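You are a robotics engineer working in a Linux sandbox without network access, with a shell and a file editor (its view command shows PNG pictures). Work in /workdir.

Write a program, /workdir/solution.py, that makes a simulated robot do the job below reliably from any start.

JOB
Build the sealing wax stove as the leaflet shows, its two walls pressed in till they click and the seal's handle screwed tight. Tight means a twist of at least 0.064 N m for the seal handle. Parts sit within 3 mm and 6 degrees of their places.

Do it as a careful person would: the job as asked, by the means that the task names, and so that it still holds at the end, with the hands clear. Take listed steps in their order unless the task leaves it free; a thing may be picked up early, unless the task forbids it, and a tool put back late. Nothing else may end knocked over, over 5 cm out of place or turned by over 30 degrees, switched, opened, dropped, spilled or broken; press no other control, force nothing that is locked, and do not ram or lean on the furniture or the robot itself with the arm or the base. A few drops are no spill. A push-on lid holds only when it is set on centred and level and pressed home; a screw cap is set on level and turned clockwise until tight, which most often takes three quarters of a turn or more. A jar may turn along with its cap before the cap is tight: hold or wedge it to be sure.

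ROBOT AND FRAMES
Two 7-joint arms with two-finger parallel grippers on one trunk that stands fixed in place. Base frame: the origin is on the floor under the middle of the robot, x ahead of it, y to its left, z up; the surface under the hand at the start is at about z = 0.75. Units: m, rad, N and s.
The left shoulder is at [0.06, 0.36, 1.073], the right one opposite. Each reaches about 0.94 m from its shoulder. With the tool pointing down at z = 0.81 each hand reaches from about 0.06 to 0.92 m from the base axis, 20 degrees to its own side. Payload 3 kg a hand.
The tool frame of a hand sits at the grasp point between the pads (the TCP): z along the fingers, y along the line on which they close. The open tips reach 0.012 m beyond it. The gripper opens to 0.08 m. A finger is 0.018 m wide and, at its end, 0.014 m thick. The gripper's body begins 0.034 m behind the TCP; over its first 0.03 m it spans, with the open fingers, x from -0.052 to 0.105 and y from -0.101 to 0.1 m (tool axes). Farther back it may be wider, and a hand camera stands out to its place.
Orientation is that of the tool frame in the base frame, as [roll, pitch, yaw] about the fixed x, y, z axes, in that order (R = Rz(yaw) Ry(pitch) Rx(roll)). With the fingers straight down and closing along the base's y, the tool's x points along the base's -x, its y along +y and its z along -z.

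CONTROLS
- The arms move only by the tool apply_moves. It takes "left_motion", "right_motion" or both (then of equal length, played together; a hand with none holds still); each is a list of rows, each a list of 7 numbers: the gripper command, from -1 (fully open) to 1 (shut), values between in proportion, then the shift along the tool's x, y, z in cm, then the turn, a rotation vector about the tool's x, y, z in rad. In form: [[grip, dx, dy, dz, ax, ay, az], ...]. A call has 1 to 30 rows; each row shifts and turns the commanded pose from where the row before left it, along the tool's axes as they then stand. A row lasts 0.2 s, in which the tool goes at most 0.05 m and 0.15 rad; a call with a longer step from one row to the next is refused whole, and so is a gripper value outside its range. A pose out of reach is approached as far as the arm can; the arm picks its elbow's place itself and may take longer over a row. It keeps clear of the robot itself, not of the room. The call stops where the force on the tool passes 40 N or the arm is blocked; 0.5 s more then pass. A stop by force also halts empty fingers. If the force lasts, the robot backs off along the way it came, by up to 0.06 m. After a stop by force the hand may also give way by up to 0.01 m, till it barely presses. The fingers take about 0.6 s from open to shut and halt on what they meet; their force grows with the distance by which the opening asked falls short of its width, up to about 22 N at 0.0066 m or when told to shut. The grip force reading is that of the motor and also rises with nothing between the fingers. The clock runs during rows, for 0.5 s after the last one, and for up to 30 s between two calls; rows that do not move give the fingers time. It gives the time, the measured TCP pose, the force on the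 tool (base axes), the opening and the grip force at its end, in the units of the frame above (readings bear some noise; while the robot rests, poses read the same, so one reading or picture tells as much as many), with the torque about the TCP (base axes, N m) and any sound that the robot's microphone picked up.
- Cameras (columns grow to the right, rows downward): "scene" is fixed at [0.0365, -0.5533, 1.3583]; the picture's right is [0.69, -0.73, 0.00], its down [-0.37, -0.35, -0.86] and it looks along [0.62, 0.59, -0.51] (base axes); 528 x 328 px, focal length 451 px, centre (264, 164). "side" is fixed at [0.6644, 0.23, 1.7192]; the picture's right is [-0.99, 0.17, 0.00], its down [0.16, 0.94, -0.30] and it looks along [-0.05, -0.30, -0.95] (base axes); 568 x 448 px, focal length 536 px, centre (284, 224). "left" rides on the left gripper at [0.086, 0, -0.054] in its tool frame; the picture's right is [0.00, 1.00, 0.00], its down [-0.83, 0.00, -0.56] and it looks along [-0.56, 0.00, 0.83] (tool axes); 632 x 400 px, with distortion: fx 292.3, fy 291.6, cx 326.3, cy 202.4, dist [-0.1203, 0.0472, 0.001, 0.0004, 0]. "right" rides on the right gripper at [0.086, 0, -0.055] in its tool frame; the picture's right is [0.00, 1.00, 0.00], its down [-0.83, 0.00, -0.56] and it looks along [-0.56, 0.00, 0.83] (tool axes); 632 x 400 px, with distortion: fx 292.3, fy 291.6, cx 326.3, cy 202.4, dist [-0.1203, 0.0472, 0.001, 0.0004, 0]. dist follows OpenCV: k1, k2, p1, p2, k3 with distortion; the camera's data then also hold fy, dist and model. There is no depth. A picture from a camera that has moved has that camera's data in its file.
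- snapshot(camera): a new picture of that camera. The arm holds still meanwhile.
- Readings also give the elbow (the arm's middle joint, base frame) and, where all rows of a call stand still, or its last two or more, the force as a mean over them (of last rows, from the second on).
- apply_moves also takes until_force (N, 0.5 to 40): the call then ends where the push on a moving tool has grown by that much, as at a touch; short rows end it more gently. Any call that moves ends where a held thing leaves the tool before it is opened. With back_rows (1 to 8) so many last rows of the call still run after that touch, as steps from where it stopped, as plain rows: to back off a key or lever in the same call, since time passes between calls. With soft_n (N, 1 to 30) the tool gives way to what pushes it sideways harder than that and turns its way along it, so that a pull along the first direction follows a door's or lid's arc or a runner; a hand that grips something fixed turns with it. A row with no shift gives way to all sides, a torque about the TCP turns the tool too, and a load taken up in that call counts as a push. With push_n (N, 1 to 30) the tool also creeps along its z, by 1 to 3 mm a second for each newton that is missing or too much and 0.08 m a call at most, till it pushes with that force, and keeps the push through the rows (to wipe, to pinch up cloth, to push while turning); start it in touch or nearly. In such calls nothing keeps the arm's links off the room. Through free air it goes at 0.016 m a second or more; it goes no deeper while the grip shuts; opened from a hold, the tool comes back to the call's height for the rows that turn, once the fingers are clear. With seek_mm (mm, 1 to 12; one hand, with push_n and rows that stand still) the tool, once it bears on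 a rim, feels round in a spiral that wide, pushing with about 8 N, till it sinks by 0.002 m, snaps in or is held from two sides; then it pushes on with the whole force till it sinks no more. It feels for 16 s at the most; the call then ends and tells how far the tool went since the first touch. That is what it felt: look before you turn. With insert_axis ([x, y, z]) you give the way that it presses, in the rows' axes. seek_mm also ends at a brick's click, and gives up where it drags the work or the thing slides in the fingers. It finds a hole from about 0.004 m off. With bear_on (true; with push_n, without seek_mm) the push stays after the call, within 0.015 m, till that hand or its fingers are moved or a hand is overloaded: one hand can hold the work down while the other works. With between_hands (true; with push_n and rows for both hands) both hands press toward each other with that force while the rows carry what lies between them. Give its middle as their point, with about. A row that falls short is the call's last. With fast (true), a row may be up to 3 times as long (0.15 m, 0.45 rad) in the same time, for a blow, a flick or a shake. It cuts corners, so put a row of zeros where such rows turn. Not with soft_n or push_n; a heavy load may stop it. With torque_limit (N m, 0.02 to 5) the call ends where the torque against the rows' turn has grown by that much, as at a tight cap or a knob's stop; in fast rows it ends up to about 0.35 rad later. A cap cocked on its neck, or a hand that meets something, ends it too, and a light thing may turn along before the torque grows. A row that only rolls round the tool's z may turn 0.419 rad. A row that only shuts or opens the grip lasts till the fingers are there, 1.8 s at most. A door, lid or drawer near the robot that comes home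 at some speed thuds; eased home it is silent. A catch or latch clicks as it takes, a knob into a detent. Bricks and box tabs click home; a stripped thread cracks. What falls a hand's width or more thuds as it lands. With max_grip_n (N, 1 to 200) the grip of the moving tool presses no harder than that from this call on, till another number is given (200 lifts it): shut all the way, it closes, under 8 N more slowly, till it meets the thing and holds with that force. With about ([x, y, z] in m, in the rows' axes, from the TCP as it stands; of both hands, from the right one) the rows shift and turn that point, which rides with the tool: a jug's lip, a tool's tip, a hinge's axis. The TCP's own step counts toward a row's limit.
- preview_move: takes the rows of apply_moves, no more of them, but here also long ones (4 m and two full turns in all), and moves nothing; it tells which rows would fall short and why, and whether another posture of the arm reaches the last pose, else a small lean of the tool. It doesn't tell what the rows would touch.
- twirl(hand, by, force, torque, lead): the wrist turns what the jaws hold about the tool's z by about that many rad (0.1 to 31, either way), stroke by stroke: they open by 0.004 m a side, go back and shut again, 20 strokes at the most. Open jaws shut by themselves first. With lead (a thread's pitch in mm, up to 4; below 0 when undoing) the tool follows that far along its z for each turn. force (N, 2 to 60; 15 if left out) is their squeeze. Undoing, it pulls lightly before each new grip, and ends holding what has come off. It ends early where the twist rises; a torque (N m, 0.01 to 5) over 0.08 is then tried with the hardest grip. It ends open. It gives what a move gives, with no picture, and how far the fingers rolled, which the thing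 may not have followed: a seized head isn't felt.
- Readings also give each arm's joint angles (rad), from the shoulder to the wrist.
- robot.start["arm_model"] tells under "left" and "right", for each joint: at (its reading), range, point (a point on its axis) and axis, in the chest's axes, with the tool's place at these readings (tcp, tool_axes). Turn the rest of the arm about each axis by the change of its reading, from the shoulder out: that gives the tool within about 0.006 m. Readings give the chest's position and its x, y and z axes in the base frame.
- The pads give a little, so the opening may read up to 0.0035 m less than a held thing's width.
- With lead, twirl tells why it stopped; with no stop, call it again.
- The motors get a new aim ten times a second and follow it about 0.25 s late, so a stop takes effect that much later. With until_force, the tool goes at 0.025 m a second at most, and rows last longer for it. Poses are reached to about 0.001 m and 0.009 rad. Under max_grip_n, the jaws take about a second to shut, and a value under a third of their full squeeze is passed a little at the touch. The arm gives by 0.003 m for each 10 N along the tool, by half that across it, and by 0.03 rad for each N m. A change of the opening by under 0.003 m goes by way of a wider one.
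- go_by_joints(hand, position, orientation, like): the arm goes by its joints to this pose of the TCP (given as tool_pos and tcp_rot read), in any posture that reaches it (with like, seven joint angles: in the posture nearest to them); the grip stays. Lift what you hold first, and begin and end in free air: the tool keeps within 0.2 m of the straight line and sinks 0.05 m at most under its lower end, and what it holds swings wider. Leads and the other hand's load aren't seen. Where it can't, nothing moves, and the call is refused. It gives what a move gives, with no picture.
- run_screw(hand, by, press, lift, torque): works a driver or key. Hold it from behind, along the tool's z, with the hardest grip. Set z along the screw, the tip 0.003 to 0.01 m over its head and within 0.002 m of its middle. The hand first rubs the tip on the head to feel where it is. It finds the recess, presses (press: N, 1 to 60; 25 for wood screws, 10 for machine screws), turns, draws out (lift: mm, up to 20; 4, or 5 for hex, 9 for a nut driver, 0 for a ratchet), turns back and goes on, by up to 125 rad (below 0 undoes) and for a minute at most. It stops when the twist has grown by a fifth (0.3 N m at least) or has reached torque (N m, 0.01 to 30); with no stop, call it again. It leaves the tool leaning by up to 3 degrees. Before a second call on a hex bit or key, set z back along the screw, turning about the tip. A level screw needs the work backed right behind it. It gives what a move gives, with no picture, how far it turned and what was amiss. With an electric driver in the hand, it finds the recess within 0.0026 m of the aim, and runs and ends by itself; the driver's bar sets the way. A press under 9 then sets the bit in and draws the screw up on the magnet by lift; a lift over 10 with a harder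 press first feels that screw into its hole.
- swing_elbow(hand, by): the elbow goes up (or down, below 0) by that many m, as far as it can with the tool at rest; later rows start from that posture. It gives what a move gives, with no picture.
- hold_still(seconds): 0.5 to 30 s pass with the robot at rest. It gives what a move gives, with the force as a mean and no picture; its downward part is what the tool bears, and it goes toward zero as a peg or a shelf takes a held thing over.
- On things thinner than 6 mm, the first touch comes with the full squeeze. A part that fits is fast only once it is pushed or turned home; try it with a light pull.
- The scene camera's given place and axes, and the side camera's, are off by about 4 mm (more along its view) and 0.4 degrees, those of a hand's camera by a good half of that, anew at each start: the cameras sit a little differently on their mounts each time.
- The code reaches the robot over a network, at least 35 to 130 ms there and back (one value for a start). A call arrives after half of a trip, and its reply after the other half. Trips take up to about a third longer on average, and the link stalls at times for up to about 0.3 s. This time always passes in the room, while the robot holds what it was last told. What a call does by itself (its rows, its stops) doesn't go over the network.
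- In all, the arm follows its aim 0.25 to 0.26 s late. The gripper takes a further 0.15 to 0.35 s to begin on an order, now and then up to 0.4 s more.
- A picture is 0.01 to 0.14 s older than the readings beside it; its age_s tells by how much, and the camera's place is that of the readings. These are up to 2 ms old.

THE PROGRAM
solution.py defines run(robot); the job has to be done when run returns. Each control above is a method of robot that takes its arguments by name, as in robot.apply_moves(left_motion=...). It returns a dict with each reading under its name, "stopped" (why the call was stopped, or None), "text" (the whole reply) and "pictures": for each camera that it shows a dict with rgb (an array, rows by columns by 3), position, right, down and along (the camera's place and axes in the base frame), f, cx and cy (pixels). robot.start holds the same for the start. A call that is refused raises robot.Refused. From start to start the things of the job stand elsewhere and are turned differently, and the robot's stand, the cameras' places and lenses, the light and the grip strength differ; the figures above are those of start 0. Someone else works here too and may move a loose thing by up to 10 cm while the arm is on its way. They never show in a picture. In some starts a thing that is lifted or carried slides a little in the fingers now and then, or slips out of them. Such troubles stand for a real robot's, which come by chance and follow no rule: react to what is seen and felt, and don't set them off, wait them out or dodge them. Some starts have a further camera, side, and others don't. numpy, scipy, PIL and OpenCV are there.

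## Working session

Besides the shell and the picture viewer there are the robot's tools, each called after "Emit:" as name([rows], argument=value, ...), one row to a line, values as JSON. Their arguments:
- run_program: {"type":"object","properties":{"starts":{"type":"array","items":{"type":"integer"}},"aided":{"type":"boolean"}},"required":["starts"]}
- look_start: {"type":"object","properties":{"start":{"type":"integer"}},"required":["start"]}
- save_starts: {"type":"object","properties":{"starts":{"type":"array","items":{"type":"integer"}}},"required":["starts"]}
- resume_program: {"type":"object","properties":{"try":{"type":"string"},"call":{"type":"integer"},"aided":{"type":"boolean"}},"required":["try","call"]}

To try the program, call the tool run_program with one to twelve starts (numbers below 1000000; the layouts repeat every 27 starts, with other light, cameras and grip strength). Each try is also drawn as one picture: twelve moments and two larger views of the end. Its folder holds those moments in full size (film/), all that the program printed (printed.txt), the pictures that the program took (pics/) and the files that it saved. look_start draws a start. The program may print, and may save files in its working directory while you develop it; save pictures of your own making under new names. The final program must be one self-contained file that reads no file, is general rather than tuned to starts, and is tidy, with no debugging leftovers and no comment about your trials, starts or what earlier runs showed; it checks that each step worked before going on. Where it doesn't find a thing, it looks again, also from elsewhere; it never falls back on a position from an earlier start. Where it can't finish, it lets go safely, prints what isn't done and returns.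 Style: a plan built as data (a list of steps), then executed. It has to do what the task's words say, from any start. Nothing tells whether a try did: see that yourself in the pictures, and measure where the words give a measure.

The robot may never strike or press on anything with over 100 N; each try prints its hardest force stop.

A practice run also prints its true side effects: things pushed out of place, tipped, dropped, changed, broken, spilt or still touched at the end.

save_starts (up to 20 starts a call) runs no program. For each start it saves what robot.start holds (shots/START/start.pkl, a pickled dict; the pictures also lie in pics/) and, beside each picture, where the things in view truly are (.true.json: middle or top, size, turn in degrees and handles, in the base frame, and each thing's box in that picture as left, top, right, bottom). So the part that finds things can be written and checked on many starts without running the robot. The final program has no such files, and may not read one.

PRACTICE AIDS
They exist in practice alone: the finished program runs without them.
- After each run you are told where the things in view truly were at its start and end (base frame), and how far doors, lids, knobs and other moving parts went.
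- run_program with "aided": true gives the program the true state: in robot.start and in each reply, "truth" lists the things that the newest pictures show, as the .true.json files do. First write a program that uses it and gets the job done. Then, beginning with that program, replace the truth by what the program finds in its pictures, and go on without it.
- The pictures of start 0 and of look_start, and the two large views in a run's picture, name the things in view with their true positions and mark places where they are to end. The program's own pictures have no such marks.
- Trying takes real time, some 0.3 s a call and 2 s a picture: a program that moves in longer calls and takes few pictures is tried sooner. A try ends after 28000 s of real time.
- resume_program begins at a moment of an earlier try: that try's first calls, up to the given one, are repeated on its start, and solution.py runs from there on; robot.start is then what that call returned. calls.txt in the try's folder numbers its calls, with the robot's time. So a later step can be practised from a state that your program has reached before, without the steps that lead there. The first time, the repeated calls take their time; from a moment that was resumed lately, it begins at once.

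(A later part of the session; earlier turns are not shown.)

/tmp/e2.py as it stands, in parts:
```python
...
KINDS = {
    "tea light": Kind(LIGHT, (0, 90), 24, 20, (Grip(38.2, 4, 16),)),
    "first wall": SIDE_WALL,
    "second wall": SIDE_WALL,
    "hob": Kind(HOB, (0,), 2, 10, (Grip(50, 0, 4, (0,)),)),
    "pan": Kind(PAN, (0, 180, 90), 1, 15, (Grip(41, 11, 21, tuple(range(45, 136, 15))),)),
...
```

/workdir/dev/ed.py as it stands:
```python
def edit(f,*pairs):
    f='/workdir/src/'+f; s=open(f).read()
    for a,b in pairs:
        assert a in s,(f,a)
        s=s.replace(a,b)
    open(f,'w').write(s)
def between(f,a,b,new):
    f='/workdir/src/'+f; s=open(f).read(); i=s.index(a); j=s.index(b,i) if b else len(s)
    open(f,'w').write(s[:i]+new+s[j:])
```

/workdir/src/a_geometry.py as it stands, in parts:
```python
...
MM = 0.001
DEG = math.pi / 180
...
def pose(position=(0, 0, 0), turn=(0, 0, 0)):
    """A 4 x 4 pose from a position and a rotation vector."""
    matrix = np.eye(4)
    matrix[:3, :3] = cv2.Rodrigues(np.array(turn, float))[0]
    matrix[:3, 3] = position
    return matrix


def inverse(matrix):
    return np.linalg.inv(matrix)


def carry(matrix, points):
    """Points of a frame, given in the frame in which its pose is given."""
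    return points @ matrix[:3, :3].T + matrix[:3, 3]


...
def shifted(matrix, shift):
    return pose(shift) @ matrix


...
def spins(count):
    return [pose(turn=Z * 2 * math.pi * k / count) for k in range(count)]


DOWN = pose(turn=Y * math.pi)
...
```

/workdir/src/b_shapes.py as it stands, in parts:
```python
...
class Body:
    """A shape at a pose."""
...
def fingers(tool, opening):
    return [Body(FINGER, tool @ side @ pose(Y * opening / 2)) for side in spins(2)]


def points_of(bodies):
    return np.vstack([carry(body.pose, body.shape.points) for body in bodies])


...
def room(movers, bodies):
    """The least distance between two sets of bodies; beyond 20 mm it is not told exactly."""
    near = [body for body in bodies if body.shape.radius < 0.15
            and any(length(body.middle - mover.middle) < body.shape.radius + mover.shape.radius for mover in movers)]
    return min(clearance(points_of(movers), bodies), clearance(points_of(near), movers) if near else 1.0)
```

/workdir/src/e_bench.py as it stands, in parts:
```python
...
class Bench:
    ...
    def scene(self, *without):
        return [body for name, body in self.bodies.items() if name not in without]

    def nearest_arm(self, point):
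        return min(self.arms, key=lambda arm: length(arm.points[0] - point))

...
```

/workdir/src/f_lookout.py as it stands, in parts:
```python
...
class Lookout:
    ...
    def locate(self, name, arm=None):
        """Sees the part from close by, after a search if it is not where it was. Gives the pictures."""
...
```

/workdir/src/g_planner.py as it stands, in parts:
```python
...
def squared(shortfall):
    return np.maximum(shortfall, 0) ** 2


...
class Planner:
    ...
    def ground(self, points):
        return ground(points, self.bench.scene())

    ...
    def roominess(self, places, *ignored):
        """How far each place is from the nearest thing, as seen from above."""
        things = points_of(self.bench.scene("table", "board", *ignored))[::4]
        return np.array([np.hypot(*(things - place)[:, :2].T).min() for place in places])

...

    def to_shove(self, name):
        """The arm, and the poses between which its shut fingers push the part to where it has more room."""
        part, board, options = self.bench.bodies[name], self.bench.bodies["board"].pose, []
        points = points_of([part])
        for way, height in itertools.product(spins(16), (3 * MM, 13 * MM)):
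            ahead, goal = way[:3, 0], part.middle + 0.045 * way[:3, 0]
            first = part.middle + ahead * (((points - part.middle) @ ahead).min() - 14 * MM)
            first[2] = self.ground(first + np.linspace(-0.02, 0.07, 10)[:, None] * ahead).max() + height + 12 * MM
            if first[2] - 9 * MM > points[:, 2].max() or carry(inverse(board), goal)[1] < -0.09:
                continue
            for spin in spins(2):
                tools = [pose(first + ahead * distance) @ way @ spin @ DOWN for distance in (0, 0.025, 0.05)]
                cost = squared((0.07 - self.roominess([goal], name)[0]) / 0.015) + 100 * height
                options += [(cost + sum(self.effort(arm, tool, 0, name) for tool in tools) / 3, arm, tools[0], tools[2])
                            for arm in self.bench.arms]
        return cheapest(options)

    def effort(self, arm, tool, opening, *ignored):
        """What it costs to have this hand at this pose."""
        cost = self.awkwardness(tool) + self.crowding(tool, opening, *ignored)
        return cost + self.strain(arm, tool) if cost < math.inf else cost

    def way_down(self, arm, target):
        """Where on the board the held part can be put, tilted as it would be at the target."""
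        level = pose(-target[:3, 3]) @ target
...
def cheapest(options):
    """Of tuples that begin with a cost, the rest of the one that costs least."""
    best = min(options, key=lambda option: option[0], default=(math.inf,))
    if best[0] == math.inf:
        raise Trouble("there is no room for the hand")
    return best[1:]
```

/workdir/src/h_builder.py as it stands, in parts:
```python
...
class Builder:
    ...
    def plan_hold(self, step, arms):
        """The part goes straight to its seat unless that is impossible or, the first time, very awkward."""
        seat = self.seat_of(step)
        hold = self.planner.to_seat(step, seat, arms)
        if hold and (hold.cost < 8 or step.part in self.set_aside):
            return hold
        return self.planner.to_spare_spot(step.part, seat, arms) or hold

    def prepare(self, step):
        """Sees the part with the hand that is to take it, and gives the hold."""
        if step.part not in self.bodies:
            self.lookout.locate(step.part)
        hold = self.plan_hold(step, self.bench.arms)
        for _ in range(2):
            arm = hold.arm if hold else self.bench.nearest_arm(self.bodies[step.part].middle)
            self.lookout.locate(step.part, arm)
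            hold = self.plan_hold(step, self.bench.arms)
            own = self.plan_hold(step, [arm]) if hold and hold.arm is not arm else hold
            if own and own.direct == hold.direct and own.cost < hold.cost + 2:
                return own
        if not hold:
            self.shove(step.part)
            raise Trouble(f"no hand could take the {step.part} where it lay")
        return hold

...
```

```bash
cd /workdir && cat src/c_vision.py src/c_search.py
```

```text
from b_task import *  # dev


# ---------------------------------------------------------------------------- pictures

# Each colour is a stretch in (warmth, redness) with a width, and a range of brightness. All
# are logarithms, counted from the board's blue in the same picture.
COLOURS = {
    "blue": ((-0.15, -0.02), (0.2, 0.03), 0.06, (-2.0, 0.5)),
    "wood": ((0.98, -0.03), (1.35, -0.05), 0.045, (-1.5, 0.6)),
    "white": ((0.56, -0.02), (0.7, -0.03), 0.06, (0.35, 2.0)),
    "grey": ((0.45, 0.0), (0.72, 0.0), 0.06, (-0.4, 2.0)),
    "tin": ((0.45, 0.0), (0.72, 0.0), 0.06, (0.0, 2.0)),
    "slate": ((0.25, 0.05), (0.55, 0.07), 0.06, (-2.0, -0.2)),
    "walnut": ((0.75, 0.11), (1.12, 0.125), 0.045, (-2.0, -0.1)),
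    "maroon": ((0.75, 0.33), (1.6, 0.42), 0.09, (-2.0, 0.3)),
    "crimson": ((0.5, 0.3), (1.6, 1.1), 0.2, (-2.0, 0.3)),
    "label": ((0.7, 0.08), (1.0, 0.4), 0.1, (-0.8, 2.0)),
    "copper": ((0.75, 0.1), (2.9, 0.0), 0.13, (-2.5, 2.0)),
    "brass": ((0.8, -0.14), (2.3, -1.0), 0.14, (-2.5, 2.0)),
}


def sample(image, pixels):
    """The image's values at these pixel positions."""
    flat = np.ascontiguousarray(pixels, np.float32).reshape(-1, 2)
    grid = np.resize(flat, (len(flat) // 1024 + 1, 1024, 2))
    values = cv2.remap(image, grid, None, cv2.INTER_LINEAR, borderMode=cv2.BORDER_REPLICATE)
    return values.reshape(-1, *image.shape[2:])[:len(flat)].reshape(pixels.shape[:-1] + image.shape[2:])


class View:
    """A picture with its camera; a hand's picture also knows the fingers that it shows."""

    def __init__(self, picture, arm=None):
        self.arm, self.rgb = arm, picture["rgb"]
        self.given = pose(picture["position"])
        self.given[:3, :3] = Rotation.from_matrix(
            np.transpose([picture["right"], picture["down"], picture["along"]])).as_matrix()
        self.focal = float(picture["f"]), float(picture.get("fy", picture["f"]))
        self.centre = float(picture["cx"]), float(picture["cy"])
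        self.lens = [float(term) for term in picture.get("dist", [0] * 5)]
        self.tool = arm.tool if arm else None
        self.fingers = fingers(arm.tool, arm.width) if arm else []
        image = cv2.GaussianBlur(self.rgb.astype(np.float32), (0, 0), 0.6)
        image *= 100 / np.median(image.mean(2))
        dx, dy = (cv2.Scharr(image, -1, *order) / 32 for order in ((1, 0), (0, 1)))
        self.slopes = np.dstack([(dx * dx).sum(2), (dx * dy).sum(2), (dy * dy).sum(2)])

    def tones(self):
        """Warmth, redness and brightness of each pixel, counted from the board's blue."""
        red, green, blue = cv2.split(np.log(cv2.GaussianBlur(self.rgb.astype(np.float32), (0, 0), 0.7) + 6))
        tones = np.stack([red - blue, red + blue - 2 * green, green])
        lit = tones[:, green > 3.5]
        board = lit[:, lit[0] < min(-0.25, np.percentile(lit[0], 1.5) + 0.2)]
        return tones - np.float32(np.median(board, 1) if board.size > 3000 else (-0.53, -0.03, 4.7))[:, None, None]

    def likeness(self, colour):
        """How likely each pixel is on a thing of this colour."""
        (x0, y0), (x1, y1), width, (dark, bright) = COLOURS[colour]
        x, y, dx, dy = self.tones[0] - x0, self.tones[1] - y0, x1 - x0, y1 - y0
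        at = np.clip((x * dx + y * dy) / (dx * dx + dy * dy), 0, 1)
        off = ((x - at * dx) ** 2 + (y - at * dy) ** 2) / width ** 2
        off += ((self.tones[2] - np.clip(self.tones[2], dark, bright)) / 0.15) ** 2
        return np.exp(-np.minimum(off, 60) / 2) / (width * (math.hypot(dx, dy) + 2.5 * width))

    def cover(self, bodies, grow, flatten=1):
        """The pixels that the bodies cover, with a border of so many pixels added or taken off."""
        mask = np.zeros(self.rgb.shape[:2], np.uint8)
        for body in bodies:
            points = carry(inverse(self.camera) @ body.pose, body.shape.points * (1, 1, flatten))
            points = points[points[:, 2] > 0.68 * np.hypot(points[:, 0], points[:, 1])]
            if len(points):
                cv2.fillConvexPoly(mask, cv2.convexHull(self.image_of(points).astype(np.int32)), 1)
        change = cv2.dilate if grow > 0 else cv2.erode
        return change(mask, np.ones((2 * abs(grow) + 1,) * 2, np.uint8)) > 0

    def backdrop(self, scene):
        """How likely each pixel is on the known bodies, and which pixels can tell anything."""
        boards = [body for body in scene if body.shape is BOARD]
        known = 0.3 + self.likeness("wood") * ~self.cover(boards, -4, 0) + self.likeness("blue") * len(boards)
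        for body in scene:
            if body.shape not in (TABLE, BOARD, LEAFLET) and (covered := self.cover([body], 3)).any():
                known += 4 * sum(self.likeness(coat) for coat in body.shape.coats if coat) * covered
        return known, ~self.cover(self.fingers + [body for body in scene if body.shape is LEAFLET], 4)

    @property
    def camera(self):
        return self.given @ self.arm.mount if self.arm else self.given

    def image_of(self, points):
        """Pixel positions of points given in the camera's frame."""
        depth = np.maximum(points[..., 2], 1e-3)
        x, y = points[..., 0] / depth, points[..., 1] / depth
        k1, k2, p1, p2, k3 = self.lens
        r = np.minimum(x * x + y * y, 4)
        gain = 1 + r * (k1 + r * (k2 + r * k3))
        bent = [x * gain + 2 * p1 * x * y + p2 * (r + 2 * x * x),
                y * gain + 2 * p2 * x * y + p1 * (r + 2 * y * y)]
        return np.stack([f * at + c for f, at, c in zip(self.focal, bent, self.centre)], -1).clip(-1000, 2000)

    def project(self, points):
        return self.image_of(carry(inverse(self.camera), points))

    def holds(self, pixels):
        rows, columns = self.rgb.shape[:2]
        x, y = pixels[..., 0], pixels[..., 1]
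        return (x > 6) & (x < columns - 7) & (y > 3) & (y < rows - 4)

    def hidden(self, points, bodies):
        """Which points lie behind one of the bodies or behind a finger."""
        eye = self.camera[:3, 3]
        rays, result = unit(eye - points), np.zeros(len(points), bool)
        for body in bodies + self.fingers:
            along = ((body.middle - points) * rays).sum(1)
            passing = np.linalg.norm(points + along[:, None] * rays - body.middle, axis=1)
            radius = body.shape.radius
            near = (passing < radius) & (along > -radius) & ~result
            if near.any():
                steps = np.maximum(along[near] - radius, 0)[:, None] \
                    + np.arange(1.5 * MM, min(2 * radius, 0.12), 2 * MM)
                track = points[near, None] + steps[..., None] * rays[near, None]
                result[near] = (body.shape.distance(carry(inverse(body.pose), track)) < -0.25 * MM).any(1)
        return result

    def shows(self, point, scene):
        return bool(self.holds(self.project(point)) and not self.hidden(point[None], scene)[0])

    def outline(self, body, scene):
        """The body's edge samples that this picture should show."""
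        edges = body.shape.edges
        sight = unit(carry(inverse(body.pose), self.camera[:3, 3]) - edges[:, 0])
        one, other = (edges[:, 2] * sight).sum(1), (edges[:, 3] * sight).sum(1)
        edges = edges[np.where(body.shape.sharp, np.maximum(one, other) > 0, one * other < 0)]
        points = carry(body.pose, edges[:, 0])
        shown = self.holds(self.project(points))
        return edges[shown][~self.hidden(points[shown], [body] + scene)]

    def trace(self, points, directions):
        """Pixel positions and picture normals of edges given in the camera's frame."""
        pixels = self.image_of(points)
        x, y = (self.image_of(points + 0.5 * MM * directions) - pixels).T
        return pixels, np.c_[y, -x] / (np.hypot(x, y)[:, None] + 1e-9)

    def soft_slopes(self):
        return cv2.GaussianBlur(self.slopes, (0, 0), 1.2)

    def contrast(self, pixels, normals, soft=False):
        """How steeply the picture changes along the normals, and not across them."""
        xx, xy, yy = np.moveaxis(sample(self.soft_slopes if soft else self.slopes, pixels), -1, 0)
        x, y = normals[..., 0], normals[..., 1]
        along = np.maximum(x * x * xx + 2 * x * y * xy + y * y * yy, 0)
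        return np.maximum(np.sqrt(along) - 1.5 * np.sqrt(np.maximum(xx + yy - along, 0)), 0)

    def nearest_edges(self, pixels, normals, reach):
        """How far along each normal the picture has an edge, and how clear that edge is."""
        steps = np.arange(-reach - 2, reach + 2.1, 0.5)
        profile = self.contrast(pixels[:, None] + steps[:, None] * normals[:, None], normals[:, None])
        clear = profile / (profile + 15)
        peaks = (profile >= np.roll(profile, 1, 1)) & (profile >= np.roll(profile, -1, 1))
        peaks[:, [0, -1]] = False
        merit = peaks * clear * np.exp(-0.5 * (steps / reach) ** 2)
        best = merit.argmax(1)
        top = profile[np.arange(len(best)), best]
        crest = np.maximum(profile - 0.6 * top[:, None], 0) * (abs(steps - steps[best, None]) < 1.6)
        found = merit.max(1) > 0
        return crest @ steps / (crest.sum(1) + 1e-9), found * top ** 2 / (top ** 2 + 25)


def align(shape, views, scene, model, spread, reaches):
    """Finds the numbers for which model(numbers, view), the shape's pose in the camera's frame,
    lays its edges on those of the pictures. Their spread says how far they may be from zero."""
    spread = np.array(spread, float)
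    numbers, free = np.zeros(len(spread)), np.flatnonzero(spread)
    for reach in reaches if views else ():
        slopes, misses, weights = [], [], []
        for view in views:
            placed = model(numbers, view)
            edges = view.outline(Body(shape, view.camera @ placed), scene)
            pixels, normals = view.trace(carry(placed, edges[:, 0]), edges[:, 1] @ placed[:3, :3].T)
            miss, weight = view.nearest_edges(pixels, normals, reach)
            moved = [view.image_of(carry(model(numbers + 1e-5 * step, view), edges[:, 0]))
                     for step in np.eye(len(spread))[free]]
            slopes.append(((np.array(moved) - pixels) * normals).sum(2).T / 1e-5)
            misses.append(miss)
            weights.append(weight)
        slopes, misses, weights = np.vstack(slopes), np.hstack(misses), np.hstack(weights)
        step, prior = np.zeros(len(free)), 1 / spread[free] ** 2
        for scale in (reach, reach / 2, reach / 3, reach / 3):
            trust = weights / (1 + ((misses - slopes @ step) / scale) ** 2) / reach ** 2
            step = np.linalg.solve(slopes.T @ (slopes * trust[:, None]) + np.diag(prior),
                                   slopes.T @ (trust * misses) - prior * numbers[free])
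        numbers[free] += step
    return numbers


def refine(body, views, scene, spread, reaches=(5, 3, 2, 1.5, 1.5), axes=np.eye(3)):
    """The body, moved so that it fits the pictures; spread is for shifts and turns about the axes."""
    centred, back = body.centred, pose(-body.shape.middle)

    def moved(numbers):
        return nudged(centred, axes @ numbers[:3], axes @ numbers[3:]) @ back

    def model(numbers, view):
        return inverse(view.camera) @ moved(numbers)

    return Body(body.shape, moved(align(body.shape, views, scene, model, spread, reaches)))


def support(body, views, scene):
    """The share of the body's edges that the pictures show where they should be."""
    shares = [[]]
    for view in views:
        edges, placed = view.outline(body, scene), inverse(view.camera) @ body.pose
        pixels, normals = view.trace(carry(placed, edges[:, 0]), edges[:, 1] @ placed[:3, :3].T)
        miss, weight = view.nearest_edges(pixels, normals, 1.5)
        shares.append(weight / (1 + (miss / 0.9) ** 4))
    shares = np.hstack(shares)
    return shares.sum() / (len(shares) + 5)
from c_vision import *  # dev


# ---------------------------------------------------------------------------- searching

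CHANCE = np.random.default_rng(0)
MARKS = ("white", "slate", "walnut", "maroon", "crimson", "copper", "brass")
SURE, LIKELY = 0.5, 0.33
FREE_SPREAD = np.array([4 * MM, 4 * MM, 2 * MM, 0.15, 0.15, 0.25])
LEVEL_SPREAD = FREE_SPREAD * (1, 1, 1, 0, 0, 1)


def grid(frame, x_range, y_range, step=4 * MM):
    """Points that fill a rectangle in the plane of a frame."""
    x, y = np.meshgrid(np.arange(*x_range, step), np.arange(*y_range, step))
    return carry(frame, np.dstack([x, y, 0 * x]))


def spread_out(turns, vectors, middles=None):
    """Each vector under each rotation, shifted by that rotation's middle if there is one."""
    result = (np.float32(turns).reshape(-1, 3) @ np.float32(vectors).T).reshape(len(turns), 3, len(vectors))
    return (result if middles is None else result + np.float32(middles)[..., None]).transpose(0, 2, 1)


def ground(points, scene):
    """The height of table, board, rests or slab under each point."""
    heights = np.full(points.shape[:-1], TABLE_TOP, np.float32)
    for body in scene:
        if body.shape in (BOARD, RESTS, SLAB):
            half = body.shape.solids[0].corners[-1, 0] - body.shape.middle
            back, top = np.float32(inverse(body.centred)), body.middle[2] + half[2]
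            x, y = (abs(dot(points, row) + row[3]) for row in back[:2])
            heights[(x < half[0]) & (y < half[1]) & (heights < top)] = top
    return heights


class Finder:
    """Looks for one shape in some pictures, by its colours, its edges and the ways it can rest.

    Many trial poses are rated at once, each given by the shape's middle and a rotation matrix.
    """

    def __init__(self, shape, views, scene, samples=200):
        self.shape, self.views, self.scene = shape, views, scene
        self.backdrop = functools.cache(lambda view: view.backdrop(scene))
        self.maps = {}
        hull = shape if shape is HOB else shape.filled
        chosen = CHANCE.permutation(np.flatnonzero([shape.coats[k] is not None for k in shape.coat_at(hull.skin)]))[:samples]
        self.skin, self.normals = hull.skin[chosen] - shape.middle, hull.normals[chosen]
        self.coat_of = shape.coat_at(hull.skin[chosen])
        self.rim = CHANCE.permutation(hull.points)[:350] - shape.middle
        chosen = CHANCE.permutation(len(shape.edges))[:400]
        self.edges, self.sharp = shape.edges[chosen], shape.sharp[chosen]

    def evidence(self, view):
        """For each coat a map, from -1 where the known bodies explain a pixel better than that
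        coat does, to 1 where it is the other way round."""
        if view not in self.maps:
            known, telling = self.backdrop(view)
            own = [view.likeness(coat) + 0.3 if coat else known for coat in self.shape.coats]
            least = np.float32([0 if coat == "tin" else -1 for coat in self.shape.coats])
            self.maps[view] = np.dstack([(coat - known) / (coat + known) * telling for coat in own]).clip(least)
        return self.maps[view]

    def spots(self, places, count=3):
        """The places of a grid at which a patch of the shape's own colour lies, best first."""
        colour = next(filter(None, self.shape.coats))
        heat, seen = np.zeros((2, *places.shape[:2]))
        for view in self.views:
            known, telling = self.backdrop(view)
            own, others = view.likeness(colour), sum(view.likeness(other) for other in MARKS if other != colour)
            share = own / (own + others + known) * telling
            size = round(0.022 * view.focal[0] / (view.camera[2, 3] - BOARD_TOP))
            patch = cv2.blur(cv2.blur(share, (size, size)), (size // 2,) * 2) - cv2.blur(share, (4 * size,) * 2)
            pixels = view.project(places)
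            shown = view.holds(pixels) * sample(np.float32(telling), pixels)
            heat += sample(patch, pixels) * shown
            seen += shown
        heat /= seen + 0.5
        peaks = (heat == cv2.dilate(heat, np.ones((9, 9)))) & (heat > max(0.02, 0.3 * heat.max()))
        self.heat = np.sort(heat[peaks])[::-1]  # dev
        return places[peaks][np.argsort(-heat[peaks])[:count]]

    def colour_fit(self, views, middles, turns):
        """For each pose the evidence within the shape's outline, and the size of that outline."""
        evidence, size = np.zeros((2, len(middles)))
        for view in views:
            back = inverse(view.camera)
            turned = back[:3, :3] @ turns
            points = spread_out(turned, self.skin, carry(back, middles))
            pixels = view.image_of(points)
            facing = np.maximum(-dot(spread_out(turned, self.normals), unit(points)), 0) * view.holds(pixels)
            maps = np.atleast_3d(sample(self.evidence(view), pixels))
            evidence += (maps[:, np.arange(len(self.skin)), self.coat_of] * facing).mean(1)
            size += facing.mean(1)
        return evidence, size

    def edge_fit(self, views, middles, turns):
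        """For each pose how clear the pictures' edges are along those that face the cameras."""
        clear, count = np.zeros((2, len(middles)))
        for view in views:
            back = inverse(view.camera)
            turned = back[:3, :3] @ turns
            points = spread_out(turned, self.edges[:, 0] - self.shape.middle, carry(back, middles))
            sight = -unit(points)
            one, other = (dot(spread_out(turned, self.edges[:, k]), sight) for k in (2, 3))
            shown = np.where(self.sharp, np.maximum(one, other) > 0, abs(one + other) < 0.35)
            pixels, normals = view.trace(points[shown], spread_out(turned, self.edges[:, 1])[shown])
            contrast = view.contrast(pixels, normals, soft=True) * view.holds(pixels)
            clear += np.bincount(shown.nonzero()[0], contrast / (contrast + 5), len(middles))
            count += shown.sum(1)
        return clear / (count + 5)

    def gaps(self, middles, turns):
        """For each pose the heights of the shape's points over the ground."""
        points = spread_out(turns, self.rim, middles)
        return points[..., 2] - ground(points, self.scene)

    def unrest(self, middles, turns):
        """For each pose, from 0 to 1, how far it is from resting on the ground."""
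        gaps = self.gaps(middles, turns)
        lowest = np.argsort(gaps, axis=1)[:, :70]
        gaps, spokes = np.take_along_axis(gaps, lowest, 1), self.rim[lowest] @ turns.transpose(0, 2, 1)
        props = ROUND[::6] @ spokes[..., :2].transpose(0, 2, 1) > -1.5 * MM
        rocking = np.where(props, gaps[:, None], gaps[:, None, -1:]).min(2).max(1)
        return 1 - np.exp(-np.maximum(np.maximum(-gaps[:, 2], 0) + np.maximum(rocking, 0) - MM, 0) / (4 * MM))

    def climb(self, rate, middles, turns, spread, axes=np.eye(3), keep=14, brood=24):
        """Improves the best of the poses by small random shifts and turns about the axes.
        Gives the few best bodies that differ from each other."""
        best = np.argsort(-rate(middles, turns))[:keep]
        middles, turns = middles[best], turns[best]
        for scale in np.geomspace(0.8, 0.12, 10):
            change = CHANCE.normal(size=(len(middles), brood, 6)) * spread * scale
            change[:, 0] = 0
            shift, turn = (change.reshape(-1, 2, 3) @ axes.T).transpose(1, 0, 2)
            middles = np.repeat(middles, brood, 0) + shift
            turns = Rotation.from_rotvec(turn).as_matrix() @ np.repeat(turns, brood, 0)
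            scores = rate(middles, turns).reshape(-1, brood)
            best = (scores.argmax(1) + brood * np.arange(len(scores)))[np.argsort(-scores.max(1))]
            middles, turns = middles[best], turns[best]
        bodies = []
        for middle, turn in zip(middles, turns):
            body = Body(self.shape, pose(middle - turn @ self.shape.middle))
            body.pose[:3, :3] = turn
            if len(bodies) < 3 and all(body.gap_to(other) > 2.5 * MM for other in bodies):
                bodies.append(body)
        return bodies

    def sweep(self, body, scatter, spread, axes=np.eye(3), colours=1.0, edges=2.0):
        """The few best bodies among those scattered round this one, whether they rest or not."""
        shift, turn = ((CHANCE.normal(size=(600, 6)) * scatter).reshape(-1, 2, 3) @ axes.T).transpose(1, 0, 2)
        middles, turns = body.middle + shift, Rotation.from_rotvec(turn).as_matrix() @ body.pose[:3, :3]
        size = self.colour_fit(self.views, middles[:50], turns[:50])[1].mean() + 0.02

        def rate(middles, turns):
            score = colours * self.colour_fit(self.views, middles, turns)[0] / size if colours else 0
            return score + (edges * self.edge_fit(self.views, middles, turns) if edges else 0)

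        return self.climb(rate, middles, turns, spread, axes)

    def nearest_views(self, point):
        """The three nearest of the pictures that show the point."""
        views = [view for view in self.views if view.shows(point, self.scene)]
        return sorted(views, key=lambda view: length(view.camera[:3, 3] - point))[:3]

    def merit(self, body):
        """How well colours and edges bear the body out, from 0 to 1."""
        views = self.nearest_views(body.middle)
        if not views:
            return 0.0
        evidence, size = self.colour_fit(views, body.middle[None], body.pose[None, :3, :3])
        rims = [view.cover([body], 9) & ~view.cover([body], 3) for view in views]
        spill = np.hstack([[0], *(self.evidence(view)[rim].max(1).clip(0) for view, rim in zip(views, rims))]).mean()
        self.spill = spill  # dev
        return math.sqrt(max(0, evidence[0] / (size[0] + 0.02) - 2 * max(0, spill - 0.12)) * support(body, views, self.scene))

    def polish(self, body):
        """The body fitted to the edges; one that stands almost upright is set level."""
        views = self.nearest_views(body.middle)
        if views:
            body = refine(body, views, self.scene, FREE_SPREAD, (3, 2, 1.5))
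            if body.tilt < 6 * DEG:
                body = refine(body.levelled(), views, self.scene, LEVEL_SPREAD, (2, 1.5))
        return body

    def trials(self, place, tilt, count):
        """Poses near the place that touch the ground, at about this tilt."""
        lean = CHANCE.normal(size=(count, 3)) * (1, 1, 0) * CHANCE.choice([0, 0.35], (count, 1))
        angles = np.c_[CHANCE.uniform(0, 360, count), np.full(count, tilt), 30 * CHANCE.integers(0, 12, count)]
        turns = (Rotation.from_rotvec(lean) * Rotation.from_euler("ZXZ", angles, degrees=True)).as_matrix()
        middles = place + CHANCE.normal(size=(count, 3)) * self.shape.radius * (0.3, 0.3, 0)
        middles[:, 2] -= self.gaps(middles, turns).min(1)
        return middles, turns

    def spin(self, pan, views):
        """The pan, spun about its axis till its grip lies where the pictures show it."""
        grip, poses = Finder(PAN_GRIP, views, self.scene), pan.pose @ np.array(spins(120))
        trials = poses[:, :3] @ [*PAN_GRIP.middle, 1], poses[:, :3, :3]
        evidence, size = grip.colour_fit(views, *trials)
        return Body(PAN, poses[np.argmax(evidence / (size + 0.02) + grip.edge_fit(views, *trials))])

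    def confirm(self, body):
        """The body fitted to the pictures, and its merit, which is less if it can't rest so."""
        views = self.nearest_views(body.middle)
        body = self.polish(self.spin(body, views) if self.shape is PAN and views else body)
        unrest = self.unrest(body.middle[None], body.pose[None, :3, :3])[0]
        return body, self.merit(body) * (1 - 0.25 * unrest) - 0.01 * body.tilt

    def search(self, places, tilts):
        for place in self.spots(places):
            yield self.fit(place, tilts)

    def fit(self, place, tilts):
        """The best fitting body near the place, resting at about one of the tilts, and its merit."""
        views, found = self.nearest_views(place), []
        for tilt in tilts if views else ():
            middles, turns = self.trials(place, tilt, 1500)
            evidence, sizes = self.colour_fit(views, middles, turns)
            size = sizes.mean() + 0.02
            best = np.argsort(0.3 * self.unrest(middles, turns) - evidence / size)[:300]

            def rate(middles, turns):
                return self.colour_fit(views, middles, turns)[0] / size \
                    + 2 * self.edge_fit(views, middles, turns) - 0.3 * self.unrest(middles, turns)

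            for body in self.climb(rate, middles[best], turns[best], FREE_SPREAD):
                found.append(self.confirm(body))
            if max(merit for _, merit in found) > SURE + 0.06:
                break
        return max(found, key=lambda each: each[1], default=(None, 0.0))
```

```bash
cd /workdir && cat dev/t24.py dev/t14.py dev/report.py dev/lib.py; ls runs | tail -30
```

```text
from t14 import *
rng=np.random.default_rng(int(sys.argv[1]))
def settle(B,name,P):
    b=Body(KINDS[name].shape,P); k=KINDS[name]
    if b.tilt<(k.slack+6)*DEG: b=b.levelled()
    elif b.tilt<115*DEG: b=Body(b.shape,nudged(b.centred,0,unit(np.cross(Z,b.pose[:3,2]))*(math.pi/2-b.tilt))@pose(-b.shape.middle))
    p=points_of([b]); return Body(b.shape,shifted(b.pose,Z*(ground(p,B.scene())-p[:,2]).max()))
def top(B,name):
    im=np.full((400,400,3),40,np.uint8); c=B.bodies[name].middle
    for n,b in B.bodies.items():
        if n=='table': continue
        for p in points_of([b]): cv2.circle(im,(int(200-(p[1]-c[1])*1000),int(200-(p[0]-c[0])*1000)),1,(255,80,80) if n==name else (60,60,160) if n=='board' else (200,200,200),-1)
    return im
ims=[]
for name in sys.argv[3:]:
  name=name.replace('_',' ')
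  for trial in range(int(sys.argv[2])):
    n=int(rng.integers(27)); B,K=world(n); P=Planner(B); t0=time.time()
    for st in PLAN:
        seat=B.bodies[st.host].pose@pose(np.array(st.place)*MM)
        if st.part==name: break
        B.bodies[st.part]=Body(KINDS[st.part].shape,seat)
    sh=KINDS[name].shape; origin=B.bodies.pop(name).middle
    for _ in range(500):
        tilt=0 if name=='hob' else 90
        T=pose(origin+rng.normal(size=3)*(0.04,0.04,0),Z*rng.uniform(0,6.3))@pose(turn=Y*tilt*DEG)@pose(turn=Z*(30*DEG if 'head' in name else 0)*0)@pose(-sh.middle)
        b=settle(B,name,T); g=ground(points_of([b]),B.scene())
        if np.ptp(g)==0 and room([b],[x for x in B.scene() if x.shape not in LOW_GROUND])>0.001 and carry(inverse(B.bodies['board'].pose),b.middle)[1]>-0.13: break
    B.bodies[name]=b; o=f'{name} {n:2d} '; aside=False
    for k in range(6):
        h=P.to_seat(st,seat,B.arms)
        if not(h and (h.cost<8 or aside)): h=P.to_spare_spot(name,seat,B.arms) or h
        if h and h.direct: o+=show(h,B,name); break
        if h: o+='ASIDE '+show(h,B,name)+f' T{Body(sh,h.target).tilt/DEG:.0f}; '; B.bodies[name]=settle(B,name,h.target); aside=True; continue
        try: arm,a,c=P.to_shove(name)
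        except Trouble: o+='FAIL'; ims.append(label(top(B,name),o[:30]+' g%d'%len(P.usable_grasps(name)[0]))); break
        o+='SHOVE; '; B.bodies[name]=settle(B,name,shifted(B.bodies[name].pose,(c-a)[:3,3]*0.9))
    else: o+='LOOP'
    print(o,'%.0fs'%(time.time()-t0),flush=True)
if ims: save(ims,4,'/tmp/f%s.png'%sys.argv[1])
from lib import *
from g_planner import *
from fake import Fake
import devtools; devtools.G.quiet=True
N={'tea light':'tea light','hob plate':'hob','melting pan':'pan','wax bead pot':'pot','six-sided seal head':'seal head','seal handle':'seal handle'}
def world(n):
    R=Fake(n); B=Bench(R); K=Lookout(B); T=R.start['truth']; one=lambda k:[t for t in T if t['name']==k]
    b=one('blue project board')[0]; K.set_board(pose((*b['centre'][:2],BOARD_TOP),Z*b['yaw']*DEG)); BP=B.bodies['board'].pose
    t=one('stone slab')[0]; B.bodies['slab']=Body(SLAB,pose((*t['centre'][:2],SLAB_TOP),Z*t['yaw']*DEG))
    lf=(one('wax stove leaflet') or [dict(centre=carry(BP,np.array([0,0.24,0])),yaw=b['yaw'])])[0]; B.bodies['leaflet']=Body(LEAFLET,pose((*lf['centre'][:2],TABLE_TOP),Z*lf['yaw']*DEG)@pose((0,-0.0965,0),-X*25*DEG))
    for nm,p in zip(('first wall','second wall'),RACKS[WALL]): B.bodies[nm]=Body(WALL,BP@pose(np.array(p)*MM))
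    for k,nm in N.items():
        t=one(k)[0]; sh=KINDS[nm].shape; loc=carry(inverse(BP),np.array(t['centre'])); ax=BP[:3,0] if loc[1]<-0.095 else BP[:3,1]
        if t['tilt']>60: P=pose(t['centre'],ax*t['tilt']*DEG)@pose(turn=Z*b['yaw']*DEG)
        else: P=pose(t['centre'],ax*t['tilt']*DEG)@pose(turn=Z*t['yaw']*DEG)
        B.bodies[nm]=Body(sh,P@pose(-sh.middle))
    return B,K
def show(h,B,name):
    a=B.bodies[name].pose@h.grasp; b=h.target@h.grasp; yw=lambda T:((h.arm.bearing(T)[6]-B.heading)/DEG)
    return f"{h.arm.side[0]} c{h.cost:.1f} {lean_of(a)/DEG:.0f}>{lean_of(b)/DEG:.0f} y{yw(a):.0f}>{yw(b):.0f} w{h.width*1000:.0f}"
if __name__=='__main__':
  for n in map(int,sys.argv[1:]):
    B,K=world(n); P=Planner(B); o=f'{n:2d}'; t0=time.time()
    for st in PLAN:
        seat=B.bodies[st.host].pose@pose(np.array(st.place)*MM); o+=' |'+st.part.split()[-1][:4]+' '
        for k in range(4):
            h=P.to_seat(st,seat,B.arms)
            if h and (h.cost<8 or k): o+=show(h,B,st.part); break
            h=P.to_spare_spot(st.part,seat,B.arms)
            if not h: o+='FAIL'; break
            b=Body(KINDS[st.part].shape,h.target); o+='ASIDE '+show(h,B,st.part)+f' T{b.tilt/DEG:.0f}; '
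            if b.tilt<40*DEG: b=b.levelled()
            else: b=Body(b.shape,nudged(b.pose,0,unit(np.cross(Z,b.pose[:3,2]))*(math.pi/2-b.tilt)))
            B.bodies[st.part]=Body(b.shape,shifted(b.pose,Z*(BOARD_TOP-points_of([b])[:,2].min())))
        B.bodies[st.part]=Body(KINDS[st.part].shape,seat)
    print(o,'%.0fs'%(time.time()-t0),flush=True)
"""python dev/report.py 017 : short account of each try of a run"""
import sys,glob,re
for d in sorted(glob.glob('/workdir/runs/%s_start*'%sys.argv[1]),key=lambda d:int(d.split('start')[-1])):
    L=open(d+'/log.txt').read().split('\n'); o=[]
    for l in L:
        m=re.match(r'\s*([\d.]+) c(\d+) s(\d+) (.*)',l)
        if not m: continue
        t,c,s,r=m.groups()
        if r.startswith('STATE'): o.append('|'+r[6:].split(' call')[0].split()[-1][:4])
        if r.startswith('PICK'): o.append(r.split(' cost')[0][-5:].strip()[0]+('^' if 'ASIDE' in r else ''))
        if r.startswith('TROUBLE'): o.append('!!s%s[%s]'%(s,r[8:].replace('the ','')[:60]))
        if r.startswith('PRESS'): o.append('PRESS')
        for h in re.findall(r"heard: ([^']*)",r): o.append('<'+h+'>')
        if 'preview:' in r: o.append('~')
    print(d.split('start')[-1],' '.join(o),t+'s')
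import sys, pickle, json, glob, time, types
sys.path.insert(0,'/workdir/src'); sys.path.insert(0,'/workdir')
from f_lookout import *
np.set_printoptions(precision=2,suppress=True,linewidth=170)
FIX={'left':pose(np.array([-0.06,1.27,0.37])/1e3,np.array([-1.38,4.16,-7.62])/1e3),'right':pose(np.array([.19,3.43,4.65])/1e3,np.array([4.94,6.23,-8.31])/1e3)}
def old(run,names):
    out=[]
    for n in names:
        r=pickle.load(open(f'/workdir/runs/{run}/{n}.pkl','rb')); side,p=list(r['pictures'].items())[0]
        T=np.eye(4); T[:3,3],T[:3,:3]=r['tool']
        arm=types.SimpleNamespace(tool=T,width=r['last'][side+'_gripper_width'] if 'last' in r else 0.08,mount=FIX[side],side=side)
        out.append(View(p,arm))
    return out
def draw(v,bodies,scene=(),size=310,span=None,gamma=0.7,dots=True):
    b=bodies[0]; c=v.project(b.middle); d=length(v.camera[:3,3]-b.middle); s=(span or 2.3*b.shape.radius)/d*v.focal[0]
    M=np.array([[s/size,0,c[0]-s/2],[0,s/size,c[1]-s/2]])
    im=cv2.warpAffine(v.rgb,M,(size,size),flags=cv2.INTER_CUBIC|cv2.WARP_INVERSE_MAP)
    im=(255*(im/255.)**gamma).astype(np.uint8)
    for b,col in zip(bodies,[(0,255,0),(255,0,255),(255,255,0),(0,255,255)]*5):
        if not dots: break
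        for q in (v.project(carry(b.pose,v.outline(b,list(scene))[:,0]))-M[:,2])*size/s:
            cv2.circle(im,(int(round(q[0])),int(round(q[1]))),1,col,-1)
    return im
def save(ims,cols=6,f='/tmp/a.png'):
    h=max(i.shape[0] for i in ims); w=max(i.shape[1] for i in ims); rows=(len(ims)+cols-1)//cols
    W=np.zeros((h*rows,w*min(cols,len(ims)),3),np.uint8)
    for k,i in enumerate(ims): W[h*(k//cols):h*(k//cols)+i.shape[0],w*(k%cols):w*(k%cols)+i.shape[1]]=i
    cv2.imwrite(f,W[...,::-1])
def label(im,t,y=14):
    cv2.putText(im,t,(3,y),0,0.45,(0,0,0),3); cv2.putText(im,t,(3,y),0,0.45,(255,255,0),1); return im
def desc(P):
    return '(%.1f %.1f %.1f) tilt %.1f yaw %.1f'%(*(P[:3,3]*1000),angle_between(P[:3,2],Z)/DEG,math.atan2(P[1,0],P[0,0])/DEG)
def snap(run,n,mount=None):
    r=pickle.load(open(f'/workdir/runs/{run}/snap{n:03d}.pkl','rb')); side=r['side']; l=r['last']
    T=pose(l[side+'_tool_pos']); T[:3,:3]=Rotation.from_euler('xyz',l[side+'_tcp_rot']).as_matrix()
    if mount is None:
        fs=sorted(glob.glob(f'/workdir/runs/{run}/state*.pkl')); mount=pickle.load(open(fs[0],'rb'))['mounts'][side=='right'] if fs else np.eye(4)
    v=View(r['picture'],types.SimpleNamespace(tool=T,width=l[side+'_gripper_width'],mount=mount,side=side,load=lambda t:[])); v.truth=r['truth']; return v
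def state(run,c):
    st=pickle.load(open(f'/workdir/runs/{run}/state{c:03d}.pkl','rb')); sh=dict(table=TABLE,board=BOARD,rests=RESTS,rails=RAILS,slab=SLAB,leaflet=LEAFLET)
    st['bodies']={n:Body(sh[n] if n in sh else KINDS[n].shape,p) for n,p in st['bodies'].items()}; return st
def crop(v,point,span,size=420,gamma=0.6):
    c=v.project(np.array(point)); s=span/length(v.camera[:3,3]-point)*v.focal[0]
    im=cv2.warpAffine(v.rgb,np.array([[s/size,0,c[0]-s/2],[0,s/size,c[1]-s/2]]),(size,size),flags=cv2.INTER_CUBIC|cv2.WARP_INVERSE_MAP)
    return (255*(im/255.)**gamma).astype(np.uint8)
011_start9
012_start9
013_start9
014_start14
014_start20
015_start14
015_start20
016_start14
016_start20
017_start0
017_start1
017_start10
017_start11
017_start12
017_start18
017_start22
017_start23
017_start24
017_start25
017_start3
017_start8
018_start3
019_start1
019_start10
019_start11
019_start12
019_start14
019_start25
019_start3
019_start8
```

```bash
cd /workdir && cat dev/ed.py && cat > /tmp/e1.py <<'EOF'
from ed import *
between('/workdir/src/g_planner.py','    def to_shove(self, name):','    def effort(self','''    def to_shove(self, name):
        """The arm, and the poses between which its shut fingers push the part to where it has more room."""
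        part, board, options = self.bench.bodies[name], self.bench.bodies["board"].pose, []
        points, things = points_of([part]), self.bench.scene(name, "table")
        for way, stroke in itertools.product(spins(16), (0.05, 0.03)):
            ahead = way[:3, 0]
            track = [Body(part.shape, shifted(part.pose, Z * 3 * MM + ahead * stroke * share)) for share in (0.3, 0.6, 0.9)]
            if room(track, things) < min(0, room([part], things)) or carry(inverse(board), track[-1].middle)[1] < -0.13:
                continue
            cost = squared((0.08 - self.roominess([track[-1].middle], name)[0]) / 0.015) - 30 * stroke
            for spin, lean in itertools.product(spins(2), (0, 30 * DEG)):
                tool = pose(part.middle, board[:3, 0] * lean) @ way @ spin @ DOWN
                tips = points_of(fingers(tool, 0))
                tips = tips[tips[:, 2] < tips[:, 2].min() + np.ptp(points[:, 2]) + 2 * MM]
                start = ahead * ((points @ ahead).min() - (tips @ ahead).max() - 4 * MM)
                swept = tips + start + np.linspace(0, stroke, 5)[:, None, None] * ahead
                start[2] = (self.ground(swept) - tips[:, 2]).max() + 1.5 * MM
                if tips[:, 2].min() + start[2] < points[:, 2].max() - 2 * MM:
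                    tools = [shifted(tool, start + ahead * stroke * share) for share in (0, 0.5, 1)]
                    options += [(cost + sum(self.effort(arm, tool, 0, name) for tool in tools) / 3, arm, *tools[::2])
                                for arm in self.bench.arms]
        return cheapest(options)

''')
edit('/workdir/src/h_builder.py',('''        if step.part not in self.bodies:
            self.lookout.locate(step.part)
        hold = self.plan_hold(step, self.bench.arms)
        for _ in range(2):
            arm = hold.arm if hold else self.bench.nearest_arm(self.bodies[step.part].middle)
            self.lookout.locate(step.part, arm)
''','''        if step.part not in self.bodies:
            self.lookout.locate(step.part)
        hold = self.plan_hold(step, self.bench.arms)
        for _ in range(2):
            arm = hold.arm if hold else self.bench.nearest_arm(self.bodies[step.part].middle)
            self.lookout.locate(step.part, arm)
            if self.trade_for_twin(step.part):
                return self.prepare(step)
'''),('''    def prepare(self, step):''','''    def trade_for_twin(self, name):
        """Lets a part that has fallen over change names with a like one that stands."""
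        for twin, kind in KINDS.items():
            if kind is KINDS[name] and twin in self.bodies and twin not in self.seated \\
                    and self.bodies[twin].tilt < 20 * DEG < self.bodies[name].tilt:
                self.bodies[name], self.bodies[twin] = self.bodies[twin], self.bodies[name]
                return True
        return False

    def prepare(self, step):'''))
EOF
PYTHONPATH=dev python /tmp/e1.py && cd dev && (timeout 280 python t24.py 1 6 hob seal_head > /tmp/o1.txt 2>&1 & timeout 280 python t24.py 2 6 second_wall hob pan > /tmp/o2.txt 2>&1; wait; cat /tmp/o1.txt /tmp/o2.txt)
```

```text
def edit(f,*pairs):
    f='/workdir/src/'+f; s=open(f).read()
    for a,b in pairs:
        assert a in s,(f,a)
        s=s.replace(a,b)
    open(f,'w').write(s)
def between(f,a,b,new):
    f='/workdir/src/'+f; s=open(f).read(); i=s.index(a); j=s.index(b,i) if b else len(s)
    open(f,'w').write(s[:i]+new+s[j:])Traceback (most recent call last):
  File "/tmp/e1.py", line 2, in <module>
    between('/workdir/src/g_planner.py','    def to_shove(self, name):','    def effort(self','''    def to_shove(self, name):
    ~~~~~~~^^^^^^^^^^^^^^^^^^^^^^^^^^^^^^^^^^^^^^^^^^^^^^^^^^^^^^^^^^^^^^^^^^^^^^^^^^^^^^^^^^^^^^^^^^^^^^^^^^^^^^^^^^^^^^^^^^^
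            """The arm, and the poses between which its shut fingers push the part to where it has more room."""
            ^^^^^^^^^^^^^^^^^^^^^^^^^^^^^^^^^^^^^^^^^^^^^^^^^^^^^^^^^^^^^^^^^^^^^^^^^^^^^^^^^^^^^^^^^^^^^^^^^^^^
    ...<20 lines>...
    
    
    ''')
    ^^^^
  File "/workdir/dev/ed.py", line 8, in between
    f='/workdir/src/'+f; s=open(f).read(); i=s.index(a); j=s.index(b,i) if b else len(s)
                           ~~~~^^^
FileNotFoundError: [Errno 2] No such file or directory: '/workdir/src//workdir/src/g_planner.py'
```

```bash
cd /workdir && sed -i "s#/workdir/src/##" /tmp/e1.py && PYTHONPATH=dev python /tmp/e1.py && cd dev && (timeout 280 python t24.py 1 6 hob seal_head > /tmp/o1.txt 2>&1 & timeout 280 python t24.py 2 6 second_wall hob pan > /tmp/o2.txt 2>&1; wait; cat /tmp/o1.txt /tmp/o2.txt)
```

```text
hob 12 r c6.4 0>0 y23>8 w50 2s
hob 13 ASIDE l c10.8 0>10 y-77>30 w50 T10; l c3.3 0>0 y30>-90 w50 3s
hob 25 SHOVE; l c4.5 0>0 y-103>-90 w50 4s
hob  7 SHOVE; l c3.7 0>0 y-95>-90 w50 4s
hob 26 r c8.0 0>0 y95>90 w50 0s
hob 22 ASIDE r c9.1 0>10 y80>-60 w50 T10; l c3.3 0>0 y-60>-78 w50 2s
seal head  4 ASIDE r c8.9 30>30 y23>-0 w25 T30; r c3.4 0>0 y90>60 w7 9s
seal head 20 ASIDE r c6.7 40>30 y5>30 w25 T20; r c2.9 0>0 y-60>-60 w7 5s
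seal head 19 ASIDE r c10.1 20>30 y28>-30 w25 T40; r c3.4 10>10 y30>30 w25 7s
seal head 12 ASIDE r c6.1 50>20 y-92>-30 w25 T20; l c3.3 10>10 y-90>-52 w25 6s
seal head 13 ASIDE r c6.9 40>30 y39>-0 w25 T20; r c3.5 10>10 y30>60 w7 6s
seal head 26 ASIDE r c9.0 40>20 y51>120 w25 T30; r c3.5 10>10 y30>60 w7 6s
second wall 22 ASIDE l c24.0 0>0 y-141>-60 w46 T90; l c10.7 50>40 y-240>-78 w46 5s
second wall  7 SHOVE; FAIL 8s
second wall 22 SHOVE; ASIDE r c26.0 10>10 y87>-60 w46 T90; l c10.7 50>40 y-240>-78 w46 6s
second wall  4 ASIDE l c23.2 0>0 y-23>-30 w46 T90; l c11.2 30>60 y-30>90 w46 2s
second wall 11 FAIL 4s
second wall  6 SHOVE; SHOVE; ASIDE r c25.6 10>0 y91>-60 w46 T100; ASIDE r c8.9 30>60 y120>-30 w46 T0; l c0.7 0>0 y60>-0 w10 19s
hob 10 SHOVE; r c5.0 10>10 y75>84 w50 6s
hob 11 l c4.7 0>0 y-70>-89 w50 1s
hob  6 SHOVE; FAIL 7s
hob 25 SHOVE; r c7.0 0>0 y98>90 w50 5s
hob 14 SHOVE; l c3.4 0>0 y-80>90 w50 5s
hob  8 r c3.0 0>0 y-32>8 w50 0s
pan 23 SHOVE; SHOVE; SHOVE; SHOVE; SHOVE; SHOVE; LOOP 105s
pan  4 SHOVE; SHOVE; SHOVE; SHOVE; SHOVE; SHOVE; LOOP 58s
```

```bash
cd /workdir && python build.py dev
```

```text
dev 1910 lines
```

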